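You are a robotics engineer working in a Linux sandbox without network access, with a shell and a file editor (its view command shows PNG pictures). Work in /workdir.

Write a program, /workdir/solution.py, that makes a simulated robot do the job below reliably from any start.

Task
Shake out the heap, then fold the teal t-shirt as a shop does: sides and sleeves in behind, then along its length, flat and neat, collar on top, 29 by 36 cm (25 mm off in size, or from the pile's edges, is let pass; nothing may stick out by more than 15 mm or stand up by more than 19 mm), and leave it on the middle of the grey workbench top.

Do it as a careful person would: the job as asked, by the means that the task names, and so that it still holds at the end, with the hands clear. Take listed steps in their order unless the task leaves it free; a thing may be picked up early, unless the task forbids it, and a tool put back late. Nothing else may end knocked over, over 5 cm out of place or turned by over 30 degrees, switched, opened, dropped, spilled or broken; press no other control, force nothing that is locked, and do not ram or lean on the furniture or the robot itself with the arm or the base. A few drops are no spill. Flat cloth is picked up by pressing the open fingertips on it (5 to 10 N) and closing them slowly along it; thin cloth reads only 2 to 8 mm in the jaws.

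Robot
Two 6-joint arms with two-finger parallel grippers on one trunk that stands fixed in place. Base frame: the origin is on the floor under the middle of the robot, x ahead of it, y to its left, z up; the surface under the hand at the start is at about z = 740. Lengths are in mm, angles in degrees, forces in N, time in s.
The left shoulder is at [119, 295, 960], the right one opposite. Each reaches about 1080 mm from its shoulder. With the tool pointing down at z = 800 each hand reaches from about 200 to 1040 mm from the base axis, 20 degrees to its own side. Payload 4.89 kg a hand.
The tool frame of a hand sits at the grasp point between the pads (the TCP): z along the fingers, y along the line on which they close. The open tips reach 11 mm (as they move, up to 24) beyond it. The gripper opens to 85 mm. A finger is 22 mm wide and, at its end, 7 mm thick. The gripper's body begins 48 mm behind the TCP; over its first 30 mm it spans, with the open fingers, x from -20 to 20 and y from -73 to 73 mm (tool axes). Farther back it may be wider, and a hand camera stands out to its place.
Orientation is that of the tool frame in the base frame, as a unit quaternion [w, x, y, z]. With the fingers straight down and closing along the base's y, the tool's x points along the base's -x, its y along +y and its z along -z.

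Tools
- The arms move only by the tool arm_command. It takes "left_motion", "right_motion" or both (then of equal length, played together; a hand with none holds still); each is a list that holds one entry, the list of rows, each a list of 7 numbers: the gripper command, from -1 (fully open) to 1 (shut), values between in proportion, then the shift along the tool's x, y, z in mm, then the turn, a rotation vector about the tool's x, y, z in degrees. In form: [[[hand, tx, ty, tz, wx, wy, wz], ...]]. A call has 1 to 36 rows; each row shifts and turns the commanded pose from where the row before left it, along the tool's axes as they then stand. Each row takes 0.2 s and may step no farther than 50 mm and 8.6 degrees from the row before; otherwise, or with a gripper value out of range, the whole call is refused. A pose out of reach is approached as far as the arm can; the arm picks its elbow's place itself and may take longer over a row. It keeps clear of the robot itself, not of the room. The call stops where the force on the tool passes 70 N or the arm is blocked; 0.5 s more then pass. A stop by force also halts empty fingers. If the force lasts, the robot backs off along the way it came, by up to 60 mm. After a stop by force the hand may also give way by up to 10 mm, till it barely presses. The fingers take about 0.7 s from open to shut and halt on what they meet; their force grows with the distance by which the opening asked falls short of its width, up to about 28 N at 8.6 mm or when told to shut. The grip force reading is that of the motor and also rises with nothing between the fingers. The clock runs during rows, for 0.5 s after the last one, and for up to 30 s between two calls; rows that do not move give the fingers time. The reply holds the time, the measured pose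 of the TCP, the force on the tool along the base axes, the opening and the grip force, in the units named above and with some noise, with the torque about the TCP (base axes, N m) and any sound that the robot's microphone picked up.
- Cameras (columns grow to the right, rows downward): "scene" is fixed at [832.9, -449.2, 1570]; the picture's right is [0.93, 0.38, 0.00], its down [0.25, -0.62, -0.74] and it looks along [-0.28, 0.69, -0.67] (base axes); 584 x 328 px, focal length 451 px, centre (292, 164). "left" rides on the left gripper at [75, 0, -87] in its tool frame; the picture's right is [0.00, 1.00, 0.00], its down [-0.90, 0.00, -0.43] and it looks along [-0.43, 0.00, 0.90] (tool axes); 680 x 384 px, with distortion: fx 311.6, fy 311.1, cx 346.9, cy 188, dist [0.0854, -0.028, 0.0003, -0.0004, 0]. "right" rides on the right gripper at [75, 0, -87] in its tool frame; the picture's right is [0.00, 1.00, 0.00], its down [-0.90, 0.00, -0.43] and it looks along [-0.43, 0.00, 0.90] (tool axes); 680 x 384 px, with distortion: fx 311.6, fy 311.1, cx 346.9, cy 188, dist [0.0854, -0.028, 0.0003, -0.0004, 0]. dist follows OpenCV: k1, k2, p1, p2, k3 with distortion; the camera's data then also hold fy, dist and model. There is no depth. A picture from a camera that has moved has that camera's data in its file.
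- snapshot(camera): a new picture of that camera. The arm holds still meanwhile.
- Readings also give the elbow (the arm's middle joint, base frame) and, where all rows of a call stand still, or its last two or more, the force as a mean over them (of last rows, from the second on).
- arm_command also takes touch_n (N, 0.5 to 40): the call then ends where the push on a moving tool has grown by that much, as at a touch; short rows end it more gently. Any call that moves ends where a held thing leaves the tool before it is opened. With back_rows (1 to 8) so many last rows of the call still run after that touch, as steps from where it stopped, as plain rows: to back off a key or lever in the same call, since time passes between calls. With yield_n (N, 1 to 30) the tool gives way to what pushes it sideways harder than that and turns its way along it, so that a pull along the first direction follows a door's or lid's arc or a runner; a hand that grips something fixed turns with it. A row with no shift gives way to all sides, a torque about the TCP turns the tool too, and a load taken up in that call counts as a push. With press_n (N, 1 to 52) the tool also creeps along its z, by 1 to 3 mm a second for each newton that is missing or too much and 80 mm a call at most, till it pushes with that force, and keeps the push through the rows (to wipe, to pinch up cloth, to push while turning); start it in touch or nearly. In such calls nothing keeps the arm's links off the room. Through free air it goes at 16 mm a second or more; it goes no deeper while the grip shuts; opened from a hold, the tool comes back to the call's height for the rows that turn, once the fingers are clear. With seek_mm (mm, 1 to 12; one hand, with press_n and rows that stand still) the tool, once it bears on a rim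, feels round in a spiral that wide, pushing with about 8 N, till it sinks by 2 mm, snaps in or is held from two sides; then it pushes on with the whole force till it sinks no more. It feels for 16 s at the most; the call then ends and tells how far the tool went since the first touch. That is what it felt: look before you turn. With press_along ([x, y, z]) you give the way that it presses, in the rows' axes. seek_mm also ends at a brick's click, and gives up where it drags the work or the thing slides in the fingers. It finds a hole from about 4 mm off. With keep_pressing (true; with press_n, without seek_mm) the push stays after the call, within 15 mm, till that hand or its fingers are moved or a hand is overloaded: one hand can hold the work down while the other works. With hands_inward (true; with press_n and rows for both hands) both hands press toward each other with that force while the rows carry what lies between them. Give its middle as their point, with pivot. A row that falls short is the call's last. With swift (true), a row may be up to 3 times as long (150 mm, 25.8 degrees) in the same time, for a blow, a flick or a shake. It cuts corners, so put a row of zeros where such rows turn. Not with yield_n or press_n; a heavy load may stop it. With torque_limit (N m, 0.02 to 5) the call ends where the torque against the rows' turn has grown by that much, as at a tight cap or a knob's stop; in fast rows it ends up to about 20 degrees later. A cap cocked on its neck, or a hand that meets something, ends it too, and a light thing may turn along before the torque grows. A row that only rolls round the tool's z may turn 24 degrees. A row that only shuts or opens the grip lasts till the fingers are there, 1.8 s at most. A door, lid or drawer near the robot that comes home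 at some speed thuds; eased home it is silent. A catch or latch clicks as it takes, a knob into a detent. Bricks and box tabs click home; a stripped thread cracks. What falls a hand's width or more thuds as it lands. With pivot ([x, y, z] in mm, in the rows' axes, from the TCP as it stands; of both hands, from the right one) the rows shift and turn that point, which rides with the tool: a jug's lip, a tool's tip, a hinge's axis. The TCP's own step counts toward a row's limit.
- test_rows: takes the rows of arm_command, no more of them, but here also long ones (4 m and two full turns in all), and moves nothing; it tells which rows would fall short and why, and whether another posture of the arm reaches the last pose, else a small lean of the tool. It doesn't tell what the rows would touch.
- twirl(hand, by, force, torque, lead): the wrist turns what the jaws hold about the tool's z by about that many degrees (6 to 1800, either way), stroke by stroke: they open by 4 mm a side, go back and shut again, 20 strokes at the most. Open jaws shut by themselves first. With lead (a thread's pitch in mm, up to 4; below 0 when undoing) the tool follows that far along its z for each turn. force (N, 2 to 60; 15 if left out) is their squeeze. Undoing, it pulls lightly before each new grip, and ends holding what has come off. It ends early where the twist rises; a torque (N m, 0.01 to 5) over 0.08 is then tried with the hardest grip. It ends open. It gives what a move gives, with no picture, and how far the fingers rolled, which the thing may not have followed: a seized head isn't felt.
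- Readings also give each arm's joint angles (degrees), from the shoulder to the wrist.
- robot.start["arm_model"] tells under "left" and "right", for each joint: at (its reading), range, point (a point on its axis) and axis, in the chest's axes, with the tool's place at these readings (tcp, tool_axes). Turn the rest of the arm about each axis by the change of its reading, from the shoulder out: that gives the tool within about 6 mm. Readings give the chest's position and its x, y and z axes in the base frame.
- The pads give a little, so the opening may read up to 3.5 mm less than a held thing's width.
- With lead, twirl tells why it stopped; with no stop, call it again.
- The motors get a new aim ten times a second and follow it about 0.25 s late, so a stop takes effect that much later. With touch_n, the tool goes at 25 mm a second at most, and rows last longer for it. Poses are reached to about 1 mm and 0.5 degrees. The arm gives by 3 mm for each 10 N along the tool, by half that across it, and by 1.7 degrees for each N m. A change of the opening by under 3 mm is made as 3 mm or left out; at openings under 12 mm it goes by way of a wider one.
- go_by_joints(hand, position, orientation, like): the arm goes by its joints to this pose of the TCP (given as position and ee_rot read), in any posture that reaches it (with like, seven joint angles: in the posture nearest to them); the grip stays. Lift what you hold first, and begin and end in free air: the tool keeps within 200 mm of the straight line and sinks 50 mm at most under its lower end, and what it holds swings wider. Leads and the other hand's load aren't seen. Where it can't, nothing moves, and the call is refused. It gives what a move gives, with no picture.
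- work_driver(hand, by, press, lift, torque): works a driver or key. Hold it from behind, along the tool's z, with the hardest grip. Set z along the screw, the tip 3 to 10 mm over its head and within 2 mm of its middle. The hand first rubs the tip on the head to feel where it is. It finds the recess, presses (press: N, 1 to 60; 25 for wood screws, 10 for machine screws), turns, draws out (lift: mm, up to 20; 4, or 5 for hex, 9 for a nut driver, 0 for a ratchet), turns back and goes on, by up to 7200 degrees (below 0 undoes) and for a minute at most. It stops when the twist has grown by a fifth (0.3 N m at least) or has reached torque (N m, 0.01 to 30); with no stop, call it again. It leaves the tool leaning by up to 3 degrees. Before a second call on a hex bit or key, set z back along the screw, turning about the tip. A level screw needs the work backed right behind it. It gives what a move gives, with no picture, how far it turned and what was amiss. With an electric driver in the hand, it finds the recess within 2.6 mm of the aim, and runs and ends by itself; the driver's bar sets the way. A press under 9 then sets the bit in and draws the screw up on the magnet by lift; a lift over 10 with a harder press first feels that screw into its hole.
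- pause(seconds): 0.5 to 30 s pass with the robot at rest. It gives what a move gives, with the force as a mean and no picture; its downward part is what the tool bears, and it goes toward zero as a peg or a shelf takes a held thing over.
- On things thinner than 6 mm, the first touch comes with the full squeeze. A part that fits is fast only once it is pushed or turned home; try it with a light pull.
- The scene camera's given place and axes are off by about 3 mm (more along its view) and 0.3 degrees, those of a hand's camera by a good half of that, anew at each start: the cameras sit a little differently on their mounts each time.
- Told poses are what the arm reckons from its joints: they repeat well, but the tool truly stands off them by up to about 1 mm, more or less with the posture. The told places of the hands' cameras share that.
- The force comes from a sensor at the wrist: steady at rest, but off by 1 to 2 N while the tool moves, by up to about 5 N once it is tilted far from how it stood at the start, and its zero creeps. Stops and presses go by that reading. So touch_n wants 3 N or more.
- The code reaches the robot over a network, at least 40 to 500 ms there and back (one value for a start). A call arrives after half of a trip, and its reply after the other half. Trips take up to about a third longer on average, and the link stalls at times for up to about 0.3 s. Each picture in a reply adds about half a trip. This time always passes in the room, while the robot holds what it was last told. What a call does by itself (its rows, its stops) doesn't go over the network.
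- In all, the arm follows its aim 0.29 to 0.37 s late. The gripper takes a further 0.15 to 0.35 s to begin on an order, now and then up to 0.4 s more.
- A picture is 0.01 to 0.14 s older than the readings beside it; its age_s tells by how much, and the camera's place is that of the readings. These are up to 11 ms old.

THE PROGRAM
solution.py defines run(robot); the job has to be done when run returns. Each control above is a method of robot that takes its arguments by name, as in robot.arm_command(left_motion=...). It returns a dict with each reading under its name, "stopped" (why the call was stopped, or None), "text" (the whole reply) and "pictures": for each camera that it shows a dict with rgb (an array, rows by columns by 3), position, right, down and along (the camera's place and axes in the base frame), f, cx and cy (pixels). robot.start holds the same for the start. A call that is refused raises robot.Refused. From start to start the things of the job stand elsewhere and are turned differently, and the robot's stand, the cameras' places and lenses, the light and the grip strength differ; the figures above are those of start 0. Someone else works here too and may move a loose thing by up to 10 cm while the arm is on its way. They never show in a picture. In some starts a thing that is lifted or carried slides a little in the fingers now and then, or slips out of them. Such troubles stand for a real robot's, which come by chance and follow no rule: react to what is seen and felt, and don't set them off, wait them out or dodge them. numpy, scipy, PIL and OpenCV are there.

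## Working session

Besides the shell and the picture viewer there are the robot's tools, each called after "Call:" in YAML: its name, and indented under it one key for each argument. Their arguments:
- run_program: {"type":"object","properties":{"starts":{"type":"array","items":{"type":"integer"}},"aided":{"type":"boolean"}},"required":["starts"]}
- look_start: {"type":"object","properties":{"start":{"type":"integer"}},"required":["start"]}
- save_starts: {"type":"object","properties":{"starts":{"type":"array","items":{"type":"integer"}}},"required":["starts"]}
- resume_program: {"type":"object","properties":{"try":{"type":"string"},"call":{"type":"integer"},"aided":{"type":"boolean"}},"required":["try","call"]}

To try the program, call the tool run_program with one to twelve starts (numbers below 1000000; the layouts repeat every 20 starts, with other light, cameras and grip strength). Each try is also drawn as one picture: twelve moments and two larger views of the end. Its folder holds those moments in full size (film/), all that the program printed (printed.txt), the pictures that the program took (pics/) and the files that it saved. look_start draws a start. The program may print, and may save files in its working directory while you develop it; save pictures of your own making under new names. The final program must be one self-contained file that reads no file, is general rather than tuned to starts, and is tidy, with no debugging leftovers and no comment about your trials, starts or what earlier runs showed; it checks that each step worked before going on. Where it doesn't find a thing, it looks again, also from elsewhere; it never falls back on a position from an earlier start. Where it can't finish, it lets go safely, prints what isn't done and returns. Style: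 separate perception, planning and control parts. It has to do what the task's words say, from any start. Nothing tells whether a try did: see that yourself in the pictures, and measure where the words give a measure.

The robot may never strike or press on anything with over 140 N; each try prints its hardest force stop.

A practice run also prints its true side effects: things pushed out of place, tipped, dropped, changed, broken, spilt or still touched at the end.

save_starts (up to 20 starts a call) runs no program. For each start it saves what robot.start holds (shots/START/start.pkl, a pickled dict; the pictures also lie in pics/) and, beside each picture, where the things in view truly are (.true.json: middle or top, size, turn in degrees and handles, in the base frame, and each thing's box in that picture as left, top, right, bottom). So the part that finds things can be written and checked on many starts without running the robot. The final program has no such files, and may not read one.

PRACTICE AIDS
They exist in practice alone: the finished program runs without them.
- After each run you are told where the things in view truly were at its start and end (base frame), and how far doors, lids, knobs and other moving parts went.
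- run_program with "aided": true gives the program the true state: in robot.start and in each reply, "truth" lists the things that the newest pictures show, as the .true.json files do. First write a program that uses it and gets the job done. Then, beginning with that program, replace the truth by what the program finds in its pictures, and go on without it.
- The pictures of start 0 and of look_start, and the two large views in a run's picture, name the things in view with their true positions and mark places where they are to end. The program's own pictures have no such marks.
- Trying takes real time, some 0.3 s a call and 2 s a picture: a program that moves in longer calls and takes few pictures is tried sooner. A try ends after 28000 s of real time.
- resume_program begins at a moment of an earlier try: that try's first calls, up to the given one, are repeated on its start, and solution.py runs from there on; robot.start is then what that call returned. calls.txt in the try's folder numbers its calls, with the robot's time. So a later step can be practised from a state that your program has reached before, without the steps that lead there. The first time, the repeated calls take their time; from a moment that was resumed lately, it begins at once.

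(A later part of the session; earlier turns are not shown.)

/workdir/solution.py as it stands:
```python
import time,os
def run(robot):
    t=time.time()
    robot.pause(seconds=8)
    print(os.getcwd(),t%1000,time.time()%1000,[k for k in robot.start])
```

View /tmp/a.png

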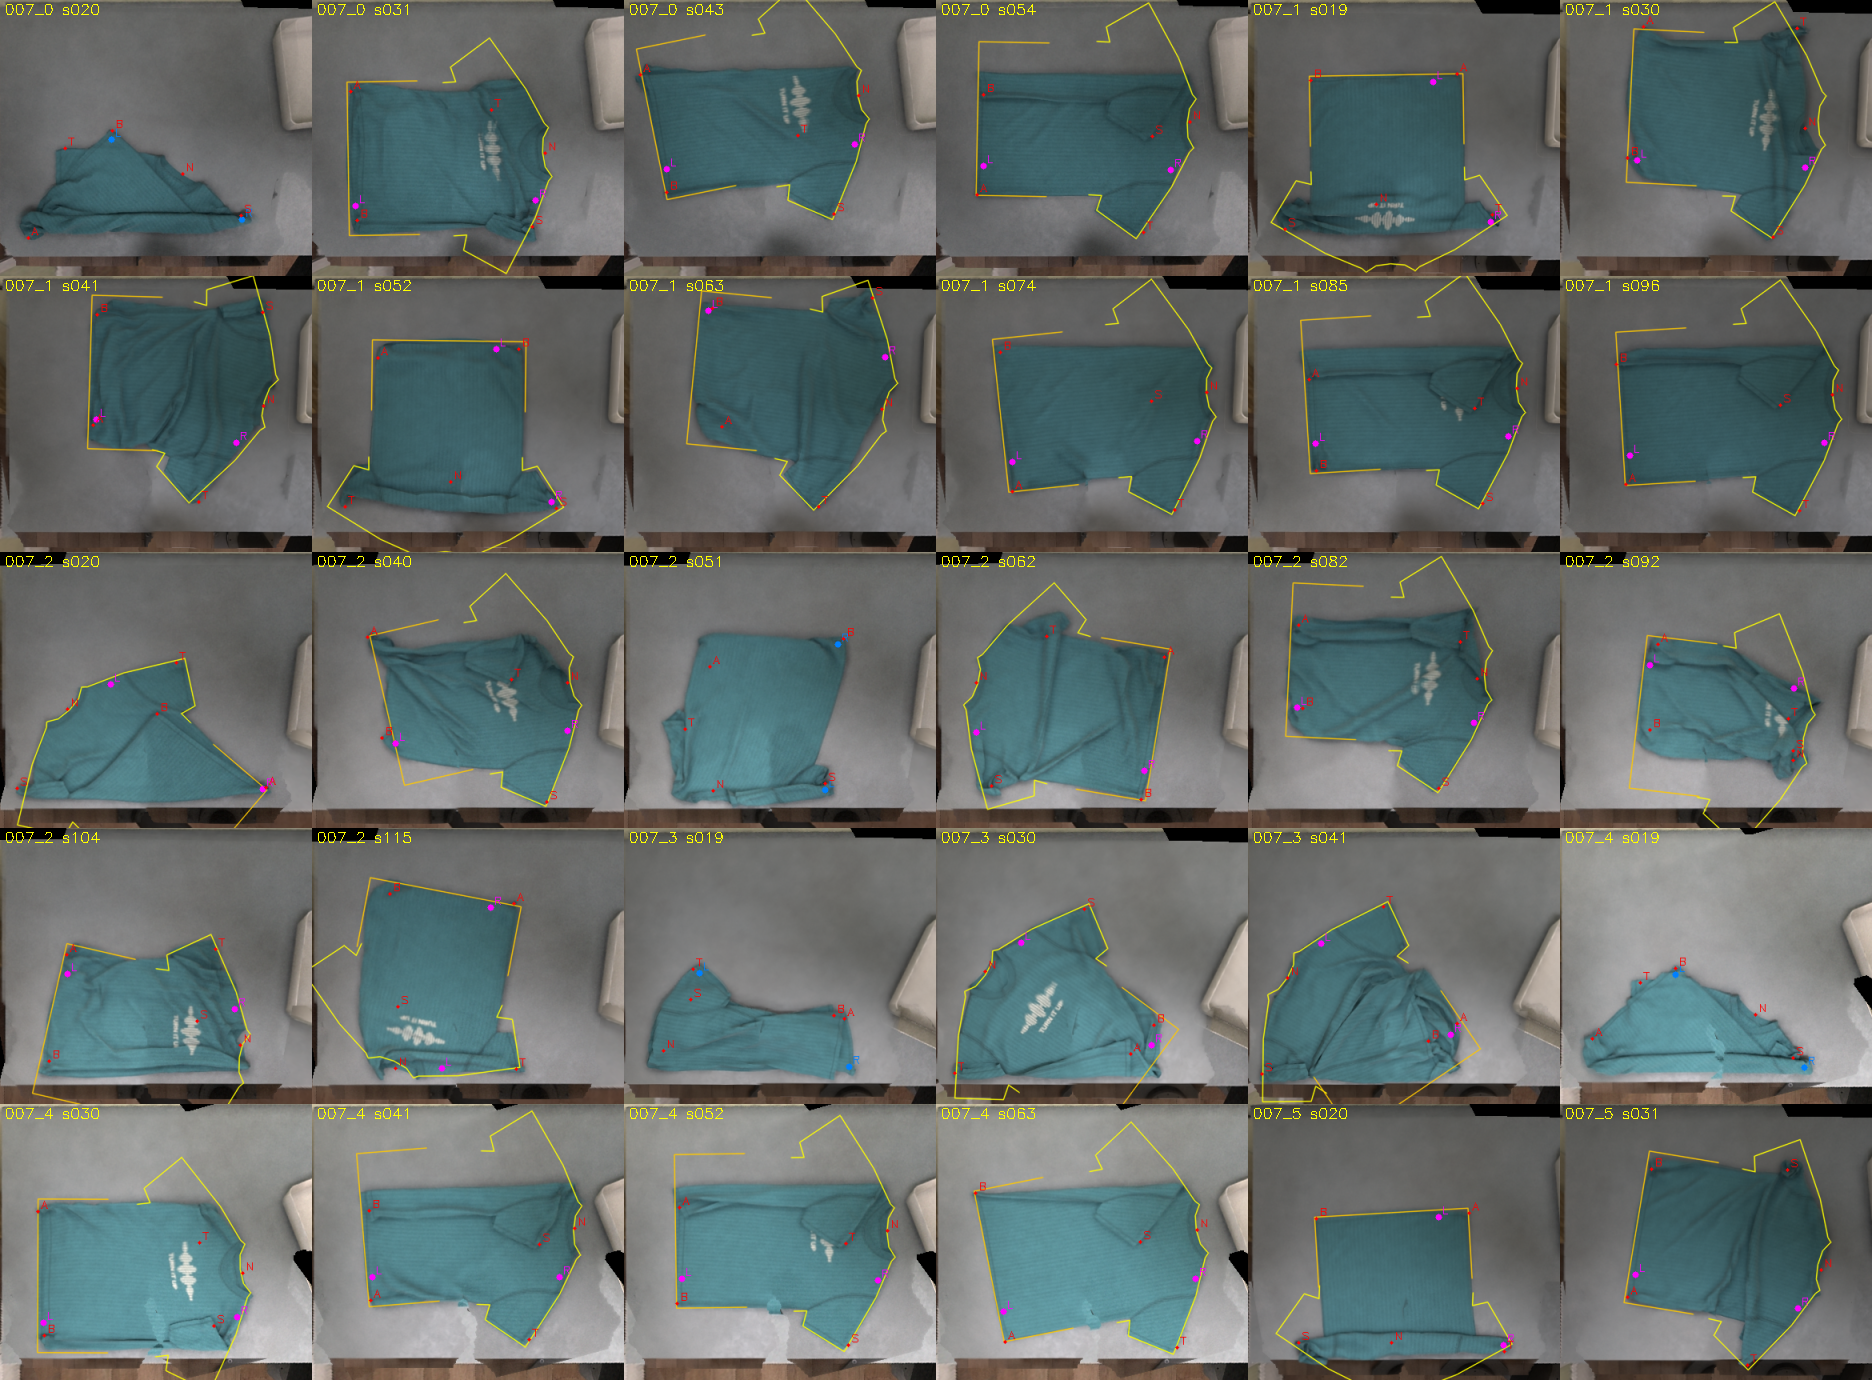

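```bash
cd /workdir/dev; ls -la . parts; wc -l parts/*.py e3.py; cat build.py devlog.py
```

```text
.:
total 204
drwxr-xr-x 4 agent agent  4096 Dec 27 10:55 .
drwxr-xr-x 7 agent agent  4096 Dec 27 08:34 ..
drwxr-xr-x 2 agent agent  4096 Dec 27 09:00 __pycache__
-rw-r--r-- 1 agent agent   403 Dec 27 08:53 build.py
-rw-r--r-- 1 agent agent  2016 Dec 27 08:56 devlog.py
-rw-r--r-- 1 agent agent   554 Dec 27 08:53 e1.py
-rw-r--r-- 1 agent agent  6807 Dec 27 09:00 e2.py
-rw-r--r-- 1 agent agent 13279 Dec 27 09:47 e3.py
-rw-r--r-- 1 agent agent  1996 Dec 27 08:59 fake.py
-rw-r--r-- 1 agent agent  2434 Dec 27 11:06 fitshow.py
-rw-r--r-- 1 agent agent  4091 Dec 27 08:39 lib0.py
-rw-r--r-- 1 agent agent  1700 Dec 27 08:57 load.py
-rw-r--r-- 1 agent agent   891 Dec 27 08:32 mont.py
drwxr-xr-x 2 agent agent  4096 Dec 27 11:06 parts
-rw-r--r-- 1 agent agent   852 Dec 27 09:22 show.py
-rw-r--r-- 1 agent agent 44747 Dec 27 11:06 sol.py
-rw-r--r-- 1 agent agent 52004 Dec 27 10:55 sol_007.py
-rw-r--r-- 1 agent agent  1342 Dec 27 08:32 t1.py
-rw-r--r-- 1 agent agent   693 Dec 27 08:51 t2.py
-rw-r--r-- 1 agent agent   918 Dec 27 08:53 t3.py
-rw-r--r-- 1 agent agent  1147 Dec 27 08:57 t4.py
-rw-r--r-- 1 agent agent   579 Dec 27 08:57 t5.py
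-rw-r--r-- 1 agent agent   417 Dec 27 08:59 t6.py
-rw-r--r-- 1 agent agent   237 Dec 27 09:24 t7.py
-rw-r--r-- 1 agent agent  1991 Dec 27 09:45 t8.py

parts:
total 64
drwxr-xr-x 2 agent agent  4096 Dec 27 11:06 .
drwxr-xr-x 4 agent agent  4096 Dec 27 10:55 ..
-rw-r--r-- 1 agent agent  5339 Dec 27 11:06 a_geometry.py
-rw-r--r-- 1 agent agent  7675 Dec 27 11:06 b_view.py
-rw-r--r-- 1 agent agent  3723 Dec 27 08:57 c_bench.py
-rw-r--r-- 1 agent agent  1215 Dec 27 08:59 d_tips.py
-rw-r--r-- 1 agent agent 10262 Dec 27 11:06 e_shirt.py
-rw-r--r-- 1 agent agent  5947 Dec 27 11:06 k_poses.py
-rw-r--r-- 1 agent agent  6776 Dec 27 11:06 l_plan.py
-rw-r--r-- 1 agent agent  3810 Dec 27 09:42 m_control.py
  134 parts/a_geometry.py
  155 parts/b_view.py
   70 parts/c_bench.py
   25 parts/d_tips.py
  181 parts/e_shirt.py
  126 parts/k_poses.py
  134 parts/l_plan.py
   76 parts/m_control.py
  197 e3.py
 1098 total
"""build.py EXP : solution.py = parts + experiment file (development build)"""
import sys,glob
src=''.join(open(f).read() for f in sorted(glob.glob('/workdir/dev/parts/*.py')))
open('/workdir/dev/sol.py','w').write(src)
if len(sys.argv)>1:
    src+='\n\nimport sys; sys.path.insert(0,"/workdir/dev")\nfrom devlog import Logged\n'+open(sys.argv[1]).read()
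    open('/workdir/solution.py','w').write(src)
"""Development only: wraps the robot to log calls, pictures and truth."""
import time,pickle,numpy as np
class Logged:
    def __init__(s,robot):
        s._r=robot; s.Refused=robot.Refused; s.t0=time.time(); s.n=0; s.k=0
        s.start=dict(robot.start); s.last=s.start; s.truth=s.start.get('truth')
        if 'arm_model' not in s.start:
            s.start['arm_model']=pickle.load(open('/workdir/shots/0/start.pkl','rb'))['arm_model']
    def shirt(s):
        sh=[t for t in (s.truth or []) if 'shirt' in t['name']]
        return sh[0] if sh else None
    def __getattr__(s,name):
        f=getattr(s._r,name)
        def g(**kw):
            t=time.time(); r=f(**kw); s.k+=1
            if r.get('truth'): s.truth=r['truth']
            if name=='snapshot':
                cam=kw['camera']
                pickle.dump(dict(pic=r['pictures'][cam],truth=r.get('truth'),state={k:v for k,v in s.last.items() if k not in('pictures','text')},cam=cam),open('s%03d_%s.pkl'%(s.k,cam),'wb'))
                sh=s.shirt()
                log('  #%d snap'%s.k,cam,'' if not sh or not r.get('truth') else 'oc %s neck %s open %.2f top %d'%(np.array(sh['own_corners'],int).tolist(),np.array(sh['neck'],int).tolist(),sh['lies_open'],sh['top_z']))
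            elif 'time' in r:
                hs=[h for h in('left','right') if h+'_motion' in kw]
                log('  #%d [%4.0f +%.0f] t=%.1f (+%.1f, %s rows)'%(s.k,time.time()-s.t0,time.time()-t,r['time'],r['time']-s.last.get('time',0),len(kw[hs[0]+'_motion'][0]) if hs else name),{k:v for k,v in kw.items() if 'motion' not in k} or '',*['%s %s F%s w%.1f g%.0f'%(h[0].upper(),np.round(r[h+'_position']).astype(int).tolist(),r[h+'_wrist_force'],r[h+'_width'],r[h+'_grasp_force']) for h in hs],r['stopped'] or '',*[l for l in r['text'].split('\n') if not l.startswith(('left_','right_','time','chest','left joints','right joints','stopped'))])
                s.last=r
            return r
        return g
def log(*a):
    with open('log.txt','a') as f: print(*a,file=f)
```

```bash
cd /workdir/dev; cat parts/a_geometry.py parts/b_view.py
```

```text
from collections import namedtuple
from itertools import product

import cv2
import numpy as np
from scipy import ndimage, spatial
from scipy.spatial.transform import Rotation

HANDS = ("left", "right")
OPEN, SHUT = 85.0, 0.0
CAMERA_AT = np.array([75.0, 0.0, -87.0])
CAMERA_PITCH = 25.5


# =============================================================================
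# Geometry and kinematics
# =============================================================================
# A pose is [x, y, z, lean_x, lean_y, yaw]: the TCP, the horizontal way in which
# the fingers lean from straight down (its length is the angle) and the turn
# about the vertical. At yaw 0 the jaws close along y, camera towards the robot.

def vec(*values):
    return np.array(values, float)


def norm(v):
    return float(np.linalg.norm(v))


def unit(v):
    return np.asarray(v, float) / max(norm(v), 1e-9)


def heading(degrees):
    return vec(np.cos(np.radians(degrees)), np.sin(np.radians(degrees)))


def bearing(v):
    return float(np.degrees(np.arctan2(v[1], v[0])))


def wrap(angle, period=360.0):
    return (angle + period / 2) % period - period / 2


def left_of(v):
    return vec(-v[1], v[0])


def cross(a, b):
    return vec(a[1] * b[2] - a[2] * b[1], a[2] * b[0] - a[0] * b[2], a[0] * b[1] - a[1] * b[0])


def turn(rotvec_degrees):
    return cv2.Rodrigues(np.radians(np.asarray(rotvec_degrees, float)))[0]


def tool_axes(pose):
    return turn([pose[4], -pose[3], 0]) @ turn([0, 0, pose[5]]) @ np.diag([-1.0, 1.0, -1.0])


def lean_and_yaw(axes):
    z = axes[:, 2]
    lean = unit(z[:2]) * np.degrees(np.arccos(np.clip(-z[2], -1, 1)))
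    upright = turn([lean[1], -lean[0], 0]).T @ axes
    return lean, bearing(-upright[:2, 0])


def tip_depth(opening):
    """How far the fingertips reach beyond the TCP at this opening."""
    return float(np.sqrt(57.15 ** 2 - (opening / 2 - 5.4) ** 2) - 32.9)


class Arm:
    """The kinematics of one arm, from the robot's own model of it."""

    def __init__(self, hand, model, chest):
        self.side = 1.0 if hand == "left" else -1.0
        self.at = np.array(model["at"], float)
        self.points = np.array(model["point"], float) + chest
        self.axes = np.array(model["axis"], float)
        self.tcp = np.array(model["tcp"], float) + chest
        self.base = self.points[0]
        p, across = self.points, self.axes[1]
        self.upper, self.fore = norm(cross(p[3] - p[1], across)), norm(cross(p[4] - p[3], across))
        self.span = self.upper + self.fore
        self.offset = abs((p[5] - p[0]) @ across)
        self.wrist = abs((p[6] - p[5]) @ self.axes[5])
        self.tool = norm(self.tcp - p[5] - self.axes[5] * ((p[6] - p[5]) @ self.axes[5]))

    def azimuth(self, point):
        """The bearing of the arm's plane when its wrist stands over this point."""
        d = np.asarray(point[:2]) - self.base[:2]
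        return bearing(d) + self.side * np.degrees(np.arcsin(min(1.0, self.offset / norm(d))))

    def links(self, pose):
        """The two wrist centres and the roll joint's angle at this pose."""
        axes = tool_axes(pose)
        outer = pose[:3] - self.tool * axes[:, 2]
        azimuth = self.azimuth(outer)
        across = vec(*heading(azimuth + 90), 0)
        forward = unit(cross(axes[:, 2], across))
        inner = outer - self.wrist * forward + self.side * self.offset * across
        roll = np.degrees(np.arctan2(axes[:, 0] @ cross(axes[:, 2], forward), -axes[:, 0] @ forward))
        return inner, outer, roll + 360 * round((pose[5] - azimuth - roll) / 360), abs(axes[:, 2] @ across)

    def reaches(self, pose, spare=12.0):
        inner, outer, roll, skew = self.links(pose)
        return (215 < norm(inner - self.base) < self.span - spare and abs(roll) < 171 and skew < 0.93
                and norm((outer - self.base)[:2]) > 290)

    def chain(self, pose):
        """Points along the arm at this pose: shoulder, elbow (both sides), wrists, knuckle, TCP, camera."""
        inner, outer = self.links(pose)[:2]
        axes, across = tool_axes(pose), vec(*heading(self.azimuth(outer) + 90), 0)
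        far = min(norm(inner - self.base), self.span - 1)
        ahead = unit(inner - self.base)
        along = (far ** 2 + self.upper ** 2 - self.fore ** 2) / (2 * far)
        elbow = self.base + ahead * along + cross(ahead, across) * np.sqrt(max(self.upper ** 2 - along ** 2, 0))
        aside = -self.side * self.offset * across
        return np.array([self.base + aside, elbow + aside, elbow, inner, inner + aside, outer,
                         pose[:3] - 70 * axes[:, 2], pose[:3] + axes @ CAMERA_AT])

    def skeleton(self, angles):
        """Points along the arm, from its base to the TCP, at these joint angles."""
        points, axes = np.vstack([self.points, self.tcp]), self.axes.copy()
        for i, change in enumerate(np.array(angles) - self.at):
            rotation = turn(axes[i] * change)
            points[i + 1:] = (points[i + 1:] - points[i]) @ rotation.T + points[i]
            axes[i + 1:] = axes[i + 1:] @ rotation.T
        across = axes[1]
        elbow = points[3] + across * ((points[1] - points[3]) @ across)
        knuckle = points[5] + axes[5] * ((points[6] - points[5]) @ axes[5])
        return np.array([points[0], points[1], elbow, points[3], points[4], points[5], knuckle, points[7]])


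# =============================================================================
# Perception: pictures and the plan view made from them
# =============================================================================

CELL = 2.5
MAP_X, MAP_Y = np.arange(1450, 50, -CELL), np.arange(1150, -750, -CELL)
GRID = np.stack(np.meshgrid(MAP_X, MAP_Y, indexing="ij"), -1)


def to_cell(points):
    """Base (x, y) to the plan view's (column, row)."""
    return (vec(MAP_X[0], MAP_Y[0]) - np.asarray(points)[..., :2])[..., ::-1] / CELL


def to_base(cells):
    return vec(MAP_X[0], MAP_Y[0]) - np.asarray(cells, float)[..., ::-1] * CELL


def sample(image, points):
    cells = to_cell(np.reshape(points, (-1, 2)))
    values = ndimage.map_coordinates(np.asarray(image, np.float32), cells.T[::-1], order=1)
    return values.reshape(np.shape(points)[:-1])


def disc(radius):
    size = 2 * int(round(radius / CELL)) + 1
    return cv2.getStructuringElement(cv2.MORPH_ELLIPSE, (size, size))


def morph(mask, operation, radius):
    return cv2.morphologyEx(mask.astype(np.uint8), operation, disc(radius)) > 0


def largest_blob(mask):
    count, labels, stats, _ = cv2.connectedComponentsWithStats(mask.astype(np.uint8))
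    return labels == 1 + np.argmax(stats[1:, cv2.CC_STAT_AREA]) if count > 1 else mask > 0


def filled(polygon):
    mask = np.zeros(GRID.shape[:2], np.uint8)
    cv2.fillPoly(mask, [np.round(to_cell(polygon) * 8).astype(np.int32)], 1, shift=3)
    return mask > 0


class View:
    """One picture with its camera, and which of its pixels the robot hides."""

    def __init__(self, picture, balls, gains=(1.0, 1.0, 1.0)):
        self.rgb = np.asarray(picture["rgb"], np.float32) * np.float32(gains)
        self.eye = np.array(picture["position"], float)
        self.axes = np.array([picture["right"], picture["down"], picture["along"]], float)
        self.focal = vec(picture["f"], picture.get("fy", picture["f"]))
        self.centre = vec(picture["cx"], picture["cy"])
        self.dist = np.array(picture.get("dist", np.zeros(5)), float)
        self.on_hand = "dist" in picture
        self.free = self._free_pixels(balls)

    def project(self, points):
        d = (np.asarray(points, np.float32) - self.eye.astype(np.float32)) @ self.axes.T.astype(np.float32)
        x, y = d[..., 0] / np.maximum(d[..., 2], 1), d[..., 1] / np.maximum(d[..., 2], 1)
        k1, k2, p1, p2, k3 = self.dist.tolist()
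        r2 = np.minimum(x * x + y * y, 2.0)
        gain = 1 + r2 * (k1 + r2 * (k2 + r2 * k3))
        u = x * gain + 2 * p1 * x * y + p2 * (r2 + 2 * x * x)
        v = y * gain + 2 * p2 * x * y + p1 * (r2 + 2 * y * y)
        pixels = np.stack([u, v], -1) * self.focal + self.centre
        return np.where(((d[..., 2] > 1) & (r2 < 2.0))[..., None], pixels, -99).astype(np.float32)

    def rays(self, pixels):
        flat = ((np.asarray(pixels, float) - self.centre) / self.focal).reshape(-1, 1, 2)
        flat = cv2.undistortPoints(flat, np.eye(3), self.dist)[:, 0]
        rays = np.column_stack([flat, np.ones(len(flat))]) @ self.axes
        return rays / np.linalg.norm(rays, axis=1, keepdims=True)

    def _free_pixels(self, balls):
        height, width = self.rgb.shape[:2]
        pixels = np.stack(np.meshgrid(np.arange(1.5, width, 4), np.arange(1.5, height, 4)), -1)
        towards = balls[:, :3] - self.eye
        distance = np.linalg.norm(towards, axis=1)
        apart = distance > balls[:, 3] + 15
        cosine = self.rays(pixels) @ (towards / distance[:, None])[apart].T
        hidden = (cosine > np.sqrt(1 - (balls[apart, 3] / distance[apart]) ** 2)).any(1)
        free = (~hidden).reshape(pixels.shape[:2]).astype(np.float32)
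        return cv2.resize(free, (width, height)) > 0.9

    def grey_gains(self, centre, height):
        """The colour gains that make the bench top round this place look grey."""
        spots = GRID[::4, ::4][np.linalg.norm(GRID[::4, ::4] - centre, axis=-1) < 400]
        pixels = np.round(self.project(np.column_stack([spots, np.full(len(spots), height)]))).astype(int)
        pixels = pixels[((pixels >= 0) & (pixels < self.free.shape[::-1])).all(1)]
        pixels = pixels[self.free[pixels[:, 1], pixels[:, 0]]]
        colours = self.rgb[pixels[:, 1], pixels[:, 0]] + 1 if len(pixels) > 100 else self.rgb[self.free] + 1
        return np.median(colours[:, 1:2] / colours, axis=0)

    def tealness(self):
        """Per pixel: about 0 on anything grey, about 1 on the shirt."""
        smooth = cv2.GaussianBlur(self.rgb, (0, 0), 0.7) + 4
        cool = np.minimum(smooth[..., 1], smooth[..., 2] + 10)
        tint = 1 - smooth[..., 0] / cool
        teal = tint[self.free & (cool > 50) & (tint > 0.28)]
        return tint / (np.median(teal) if len(teal) > 300 else 0.42)

    def plan(self, height):
        """Where each cell of the plan view at this height lies in the picture, and its weight."""
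        points = np.dstack([GRID, np.full(GRID.shape[:2], height)]).astype(np.float32)
        pixels = self.project(points)
        border = cv2.distanceTransform(np.pad(self.free[1:-1, 1:-1], 1).astype(np.uint8), cv2.DIST_L2, 3)
        fade = cv2.remap(np.minimum(border / 12, 1), pixels, None, cv2.INTER_LINEAR)
        distance = np.linalg.norm(points - self.eye.astype(np.float32), axis=-1)
        sharpness = (self.focal[0] / distance) ** 2 * ((self.eye[2] - height) / distance) ** 3
        return pixels, (fade * sharpness * (1.0 if self.on_hand else 0.1)).astype(np.float32)


def robot_balls(arms, readings):
    """Spheres (x, y, z, radius) that together cover both arms and grippers."""
    balls = []
    for hand, arm in arms.items():
        chain = arm.skeleton(readings[hand + "_joint angles"])
        for a, b, radius in zip(chain[:-2], chain[1:-1], (85, 75, 80, 62, 65, 65)):
            balls += [[*(a + (b - a) * t), radius] for t in np.linspace(0, 1, int(norm(b - a) / 40) + 2)]
        w, x, y, z = readings[hand + "_ee_rot"]
        axes, jaw = Rotation.from_quat([x, y, z, w]).as_matrix(), readings[hand + "_width"] / 2
        tip = tip_depth(2 * jaw)
        parts = [(0, 0, -190, 50), (0, 0, -150, 50), (0, 0, -110, 48), (75, 0, -95, 38), (40, 0, -120, 30)]
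        for side in (-1, 1):
            parts += [(x, side * (jaw + 4), tip - back, 7.5) for x in (-7, 7) for back in (4, 12, 20, 28, 36)]
            parts += [(0, side * (jaw + out), tip - back, radius) for out, back, radius in
                      ((8, 22, 11), (12, 36, 14), (14, 50, 19), (28, 52, 17), (0, 60, 22), (30, 70, 22))]
        balls += [[*(readings[hand + "_position"] + axes @ part[:3]), part[3]] for part in np.array(parts)]
    return np.array(balls)


class PlanView:
    """Several views merged into one map of the bench top, seen from straight above."""

    def __init__(self, views, height):
        self.views, self.height = views, height
        self.layers = [view.plan(height) for view in views]
        self.weight = sum(weight for _, weight in self.layers)
        self.seen = self.weight > 1e-4
        self.teal = self.merge([np.clip(view.tealness(), -0.3, 1.3) for view in views])

    def merge(self, images):
        """The weighted mean of these images, one for each of the first views."""
        total, weights = 0, 1e-9
        for image, (pixels, weight) in zip(images, self.layers):
            flat = cv2.remap(np.asarray(image, np.float32), pixels, None, cv2.INTER_LINEAR)
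            total, weights = total + flat.T * weight.T, weights + weight.T
        return (total / weights).T

    def cloth(self):
        mask = morph(self.teal > 0.5, cv2.MORPH_OPEN, 3)
        return ndimage.binary_fill_holes(largest_blob(morph(mask, cv2.MORPH_CLOSE, 3)))
```

```bash
cd /workdir/dev; cat parts/c_bench.py parts/d_tips.py parts/e_shirt.py
```

```text
# =============================================================================
# Perception: the bench and what else stands on it
# =============================================================================

class Bench:
    """The bench top: its edges in the base frame, its height, and the part that is free."""

    def __init__(self, near, far, right, left, top):
        self.near, self.far, self.right, self.left, self.top = near, far, right, left, top
        self.middle = vec(near + far, right + left) / 2
        self.things = np.zeros((0, 2))

    def area(self, margin=0.0):
        return ((GRID[..., 0] > self.near + margin) & (GRID[..., 0] < self.far - margin)
                & (GRID[..., 1] > self.right + margin) & (GRID[..., 1] < self.left - margin))

    def free_from(self, low=-np.inf, high=np.inf):
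        """The y at which the free part of the top begins, for x between these bounds."""
        blocking = self.things[(self.things[:, 0] > low) & (self.things[:, 0] < high)]
        return max(self.right, blocking[:, 1].max(initial=-np.inf))


def colour_steps(plan, axis):
    """How sharply the colour changes along one axis of the plan view; nan where nothing is seen."""
    total, weights = 0, 0
    for view, (pixels, weight) in zip(plan.views, plan.layers):
        flat = cv2.GaussianBlur(cv2.remap(np.log(view.rgb + 8), pixels, None, cv2.INTER_LINEAR), (0, 0), 1.2)
        change = np.roll(flat, 3, axis) - np.roll(flat, -3, axis)
        shade = change.mean(-1, keepdims=True)
        usable = morph(weight > 1e-4, cv2.MORPH_ERODE, 15) * (1.0 if view.on_hand else 0.3)
        total = total + usable * (0.5 * np.abs(shade[..., 0]) + 2 * np.linalg.norm(change - shade, axis=-1))
        weights = weights + usable
    return np.where(weights > 0, total / np.maximum(weights, 1e-6), np.nan)


def find_bench(plan, inside):
    """The bench round this point of it, by the first long straight edge to each side; None if one is unseen."""
    def edge(steps, places, across, band, start, way):
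        lines = steps[:, (across > band[0]) & (across < band[1])]
        enough = np.isfinite(lines).sum(1) > 40
        strength = np.zeros(len(places))
        strength[enough] = np.nanpercentile(lines[enough], 35, axis=1)
        order = np.argsort(way * places)
        order = order[way * (places[order] - start) > 200]
        hits = np.flatnonzero(strength[order] > 0.13)
        if not len(hits):
            return None
        close = order[hits[0]:hits[0] + 8]
        return float(np.average(places[close], weights=np.maximum(strength[close] - strength[close].max() / 2, 0)))

    along_x, along_y = colour_steps(plan, 0), colour_steps(plan, 1).T
    band = (inside[1] - 250, inside[1] + 500)
    near, far = (edge(along_x, MAP_X, MAP_Y, band, inside[0], way) for way in (-1, 1))
    if near is None or far is None:
        return None
    right, left = (edge(along_y, MAP_Y, MAP_X, (near + 20, far - 20), inside[1], way) for way in (-1, 1))
    return None if right is None or left is None else Bench(near, far, right, left, plan.height)


def find_things(views, bench):
    """Outline points of whatever else stands on the bench, to the right of the shirt."""
    plan = PlanView([view for view in views if view.on_hand], bench.top + 35)
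    steps = np.fmax(colour_steps(plan, 0), colour_steps(plan, 1))
    shirt = morph(plan.teal > 0.25, cv2.MORPH_DILATE, 40)
    edges = (np.nan_to_num(steps) > 0.11) & bench.area(45) & ~shirt & (GRID[..., 1] < bench.middle[1] - 100)
    count, labels, stats, _ = cv2.connectedComponentsWithStats(edges.astype(np.uint8))
    long = [i for i in range(1, count) if max(stats[i, 2:4]) * CELL > 110]
    return GRID[np.isin(labels, long)][::5]


# =============================================================================
# Perception: the ends of the cloth
# =============================================================================

def tip_towards(mask, direction, inset=24.0):
    """A place to pinch just inside the cloth's farthest point that way, and the bearing into the cloth there."""
    points = GRID[morph(mask, cv2.MORPH_OPEN, 5)]
    reach = points @ direction
    tip = points[reach > reach.max() - 3]
    tip = tip[np.argmin(np.linalg.norm(tip - tip.mean(0), axis=1))]
    inwards = unit(points[np.linalg.norm(points - tip, axis=1) < 60].mean(0) - tip)
    return tip + inwards * inset, bearing(inwards)


def lowest_height(view, line):
    """The height of the lowest cloth that hangs on the vertical line through this point; None if none shows."""
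    mask = largest_blob(morph((view.tealness() > 0.55) & view.free, cv2.MORPH_OPEN, 5))
    rows, columns = np.nonzero(mask[::2, ::2])
    if len(rows) < 40:
        return None
    rays = view.rays(np.column_stack([columns, rows]) * 2.0)
    across = line - view.eye[:2]
    return float(np.min(view.eye[2] + rays[:, 2] * (across @ across) / np.maximum(rays[:, :2] @ across, 1e-6)))


# =============================================================================
# Perception: the shirt's outline
# =============================================================================
# The shirt's own frame has u across it from the middle and v up from the hem.

HALF_WIDTH, LENGTH, SHIRT_AREA = 240.0, 680.0, 350000.0
HEM_CORNER, ARMPIT, CUFF_LOW, CUFF_TIP = vec(HALF_WIDTH, 0), vec(HALF_WIDTH, 401), vec(287, 388), vec(369, 516)
NECK_SIDE, COLLAR_TIP, NAPE = vec(90, 668), vec(77, LENGTH), vec(0, 656)
SEAMS = {"hem": (vec(0, 0), HEM_CORNER), "side": (HEM_CORNER, ARMPIT), "cuff": (ARMPIT, CUFF_LOW, CUFF_TIP),
         "shoulder": (CUFF_TIP, vec(202, 618), NECK_SIDE), "neck": (NECK_SIDE, COLLAR_TIP, vec(45, 661), NAPE)}
HALF_OUTLINE = np.vstack([corner for corners in SEAMS.values() for corner in corners]).astype(np.float32)


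def shoulder_height(u):
    line = np.array(SEAMS["shoulder"][::-1])
    return float(np.interp(abs(u), line[:, 0], line[:, 1]))


class Pattern:
    """Points along the flat shirt's outline between two heights, with their outward normals, part and side."""

    def __init__(self, low, high, step=8.0):
        rows = [((a + (b - a) * t) * (side, 1), -left_of(unit(b - a)) * (side, 1), (name, side))
                for name, corners in SEAMS.items() for a, b in zip(corners[:-1], corners[1:])
                for t in np.arange(0.5, max(1, round(norm(b - a) / step))) / max(1, round(norm(b - a) / step))
                for side in (-1, 1)]
        points, normals, self.parts = zip(*[row for row in rows if low <= row[0][1] <= high])
        self.points, self.normals, self.low, self.high = np.array(points), np.array(normals), low, high
        self.tree = spatial.cKDTree(np.hstack([self.points, 22 * self.normals]))


WHOLE, TOP, BOTTOM = Pattern(-np.inf, np.inf), Pattern(360, np.inf), Pattern(-np.inf, 220)


class Outline:
    """Evenly spaced points along a blob's edge, with their outward normals."""

    def __init__(self, mask, step=8.0):
        contour = max(cv2.findContours(mask.astype(np.uint8), cv2.RETR_EXTERNAL, cv2.CHAIN_APPROX_NONE)[0], key=len)
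        points = ndimage.gaussian_filter1d(to_base(contour[:, 0]), 1.5, axis=0, mode="wrap")
        run = np.concatenate([[0], np.cumsum(np.linalg.norm(np.diff(points, axis=0), axis=1))])
        points = np.column_stack([np.interp(np.arange(0, run[-1], step), run, points[:, k]) for k in (0, 1)])
        tangents = np.roll(points, -1, 0) - np.roll(points, 1, 0)
        normals = tangents[:, ::-1] * (1, -1) / np.maximum(np.linalg.norm(tangents, axis=1, keepdims=True), 1e-6)
        self.normals = normals * np.sign(np.sum(normals * (points - points.mean(0))))
        self.points = points + self.normals * CELL / 2

    def keep(self, chosen):
        self.points, self.normals = self.points[chosen], self.normals[chosen]


class Placement:
    """A pattern laid over the plan view: the middle of its hem, and the bearing from there to the collar."""

    def __init__(self, origin, angle, pattern=WHOLE):
        self.origin, self.angle, self.pattern = np.array(origin, float), angle, pattern
        self.up = heading(angle)
        self.axes = np.array([-left_of(self.up), self.up])

    def at(self, u, v):
        return self.origin + vec(u, v) @ self.axes

    def own(self, points):
        return (np.asarray(points) - self.origin) @ self.axes.T

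    def misfit(self, outline):
        """For each outline point: how far it is off the pattern, how far outwards, and the pattern's normal there."""
        own = self.own(outline.points)
        distance, index = self.pattern.tree.query(np.hstack([own, 22 * outline.normals @ self.axes.T]))
        normals = self.pattern.normals[index]
        return distance, np.sum((own - self.pattern.points[index]) * normals, 1), normals @ self.axes

    def refined(self, outline, widths=(25, 18, 12, 9, 9)):
        placement = self
        for width in widths:
            distance, off, normal = placement.misfit(outline)
            weight = np.exp(-(distance / width) ** 2 / 4)
            pivot = np.average(outline.points, axis=0, weights=weight + 1e-9)
            lever = outline.points - pivot
            slopes = np.column_stack([normal, (lever[:, 0] * normal[:, 1] - lever[:, 1] * normal[:, 0]) / 300])
            slopes = slopes * weight[:, None]
            step = np.linalg.solve(slopes.T @ slopes + 0.3 * np.eye(3), slopes.T @ (off * weight))
            shift = step[:2] + left_of(placement.origin - pivot) * step[2] / 300
            placement = Placement(placement.origin + shift, placement.angle + np.degrees(step[2] / 300), self.pattern)
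        return placement

    def score(self, outline):
        """The length of outline that lies on the pattern, less what sticks out of it."""
        depth = np.array([cv2.pointPolygonTest(HALF_OUTLINE, (abs(u) + 1e-3, v), True)
                          for u, v in self.own(outline.points).tolist() if self.pattern.low < v < self.pattern.high])
        on = np.exp(-(self.misfit(outline)[0] / 11) ** 2 / 2)
        return 8.0 * float(on.sum() - np.clip(-depth / 40 - 0.4, 0, 1.5).sum())

    def matched(self, outline, within=14.0):
        """The share of each part and side of the pattern that the outline follows."""
        tree = spatial.cKDTree(np.hstack([self.own(outline.points), 12 * outline.normals @ self.axes.T]))
        near = tree.query(np.hstack([self.pattern.points, 12 * self.pattern.normals]))[0] < within
        return {part: float(np.mean(near[[p == part for p in self.pattern.parts]])) for part in set(self.pattern.parts)}

    def end(self, outline, pattern, shifts):
        """The best placement of one end of the shirt alone; pleats may have drawn it in from this one."""
        tries = [Placement(self.origin + shift * self.up, self.angle, pattern).refined(outline) for shift in shifts]
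        return max(tries, key=lambda placement: placement.score(outline))


def place_pattern(outline):
    """The ways in which the flat shirt can lie under this outline, as (score, placement), best first."""
    guesses, size, step, middle = [], 240, 10.0, outline.points.mean(0)
    for angle in range(0, 360, 5):
        axes = Placement((0, 0), angle).axes
        i, j = np.nonzero(outline.normals @ (WHOLE.normals @ axes).T > 0.96)
        cells = np.clip((outline.points[i] - WHOLE.points[j] @ axes - middle) / step + size / 2, 0, size - 1)
        votes = np.zeros((size, size), np.float32)
        np.add.at(votes, tuple(cells.astype(int).T), 1)
        votes = cv2.GaussianBlur(votes, (0, 0), 1.0)
        for _ in range(2):
            peak = np.unravel_index(np.argmax(votes), votes.shape)
            guesses.append((float(votes[peak]), (vec(*peak) + 0.5 - size / 2) * step + middle, angle))
            cv2.circle(votes, (int(peak[1]), int(peak[0])), 6, 0, -1)
    placements = [Placement(origin, angle).refined(outline)
                  for _, origin, angle in sorted(guesses, key=lambda guess: -guess[0])[:36]]
    return sorted(((placement.score(outline), placement) for placement in placements), key=lambda entry: -entry[0])


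def find_print(plan, mask):
    """The cells in which the white chest print shows."""
    light = plan.merge([view.rgb[..., 0] for view in plan.views if view.on_hand])
    inner = morph(mask, cv2.MORPH_ERODE, 12)
    usual = np.median(light[inner]) if inner.any() else np.inf
    return GRID[inner & (light > 2.0 * usual) & (plan.teal < 0.6)]


class Layout:
    """How the shirt lies on the bench, as one look shows it."""

    def __init__(self, plan, bench):
        self.bench = bench
        self.mask = plan.cloth() & bench.area()
        self.share = self.mask.sum() * CELL ** 2 / SHIRT_AREA
        self.known, self.score = False, 0.0
        if self.share < 0.03:
            return
        self.outline = Outline(self.mask)
        self.outline.keep((sample(bench.area(8), self.outline.points) > 0.5)
                          & (sample(plan.seen, self.outline.points + 8 * self.outline.normals) > 0.9))
        self.print = find_print(plan, self.mask)
        self.print_area = len(self.print) * CELL ** 2
        found = sorted(((score + self._print_agrees(placement), placement)
                        for score, placement in place_pattern(self.outline)), key=lambda entry: -entry[0])
        self.score, self.whole = found[0]
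        self.rival = max([0] + [score for score, other in found if abs(wrap(other.angle - self.whole.angle)) > 30])
        self.known = self.score > 560 and self.score - self.rival > 180
        self.top = self.whole.end(self.outline, TOP, range(0, -121, -30))
        self.bottom = self.whole.end(self.outline, BOTTOM, range(0, 121, 30))
        self.matched = {**self.top.matched(self.outline), **self.bottom.matched(self.outline)}

    def _print_agrees(self, placement):
        if self.print_area < 200:
            return 0.0
        u, v = placement.own(self.print).T
        return 300.0 * float(np.mean((np.abs(u) < 120) & (v > 370) & (v < 560)))

    def edge_along(self, start, direction, reach=45.0):
        """How far from the start the cloth ends that way, if it does so within reach."""
        steps = np.arange(-reach, reach, 1.0)
        inside = sample(self.mask, start + steps[:, None] * direction) > 0.5
        return float(steps[inside].max()) + 0.5 if inside[0] and not inside[-1] else None

    def side_edge(self, side, about, heights=range(30, 620, 45)):
        """The cloth's edge on one side, near this distance from the middle, as rows of (v, distance)."""
        offs = [(v, self.edge_along(self.whole.at(side * about, v), side * self.whole.axes[0], 60)) for v in heights]
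        return np.array([(v, about + off) for v, off in offs if off is not None]).reshape(-1, 2)

    def side_is_flat(self, side):
        over_edge = self.top.at(side * CUFF_TIP[0], CUFF_TIP[1])[0] < self.bench.near + 15
        sleeve = self.matched["cuff", side] > 0.6 or over_edge and sample(self.mask, self.top.at(side * 280, 470)) > 0.5
        pleated = norm(self.top.at(side * 150, 330) - self.bottom.at(side * 150, 330)) > 25
        return bool(sleeve and not pleated and self.matched["side", side] > 0.75 and self.matched["hem", side] > 0.7
                    and self.matched["shoulder", side] > 0.5)
```

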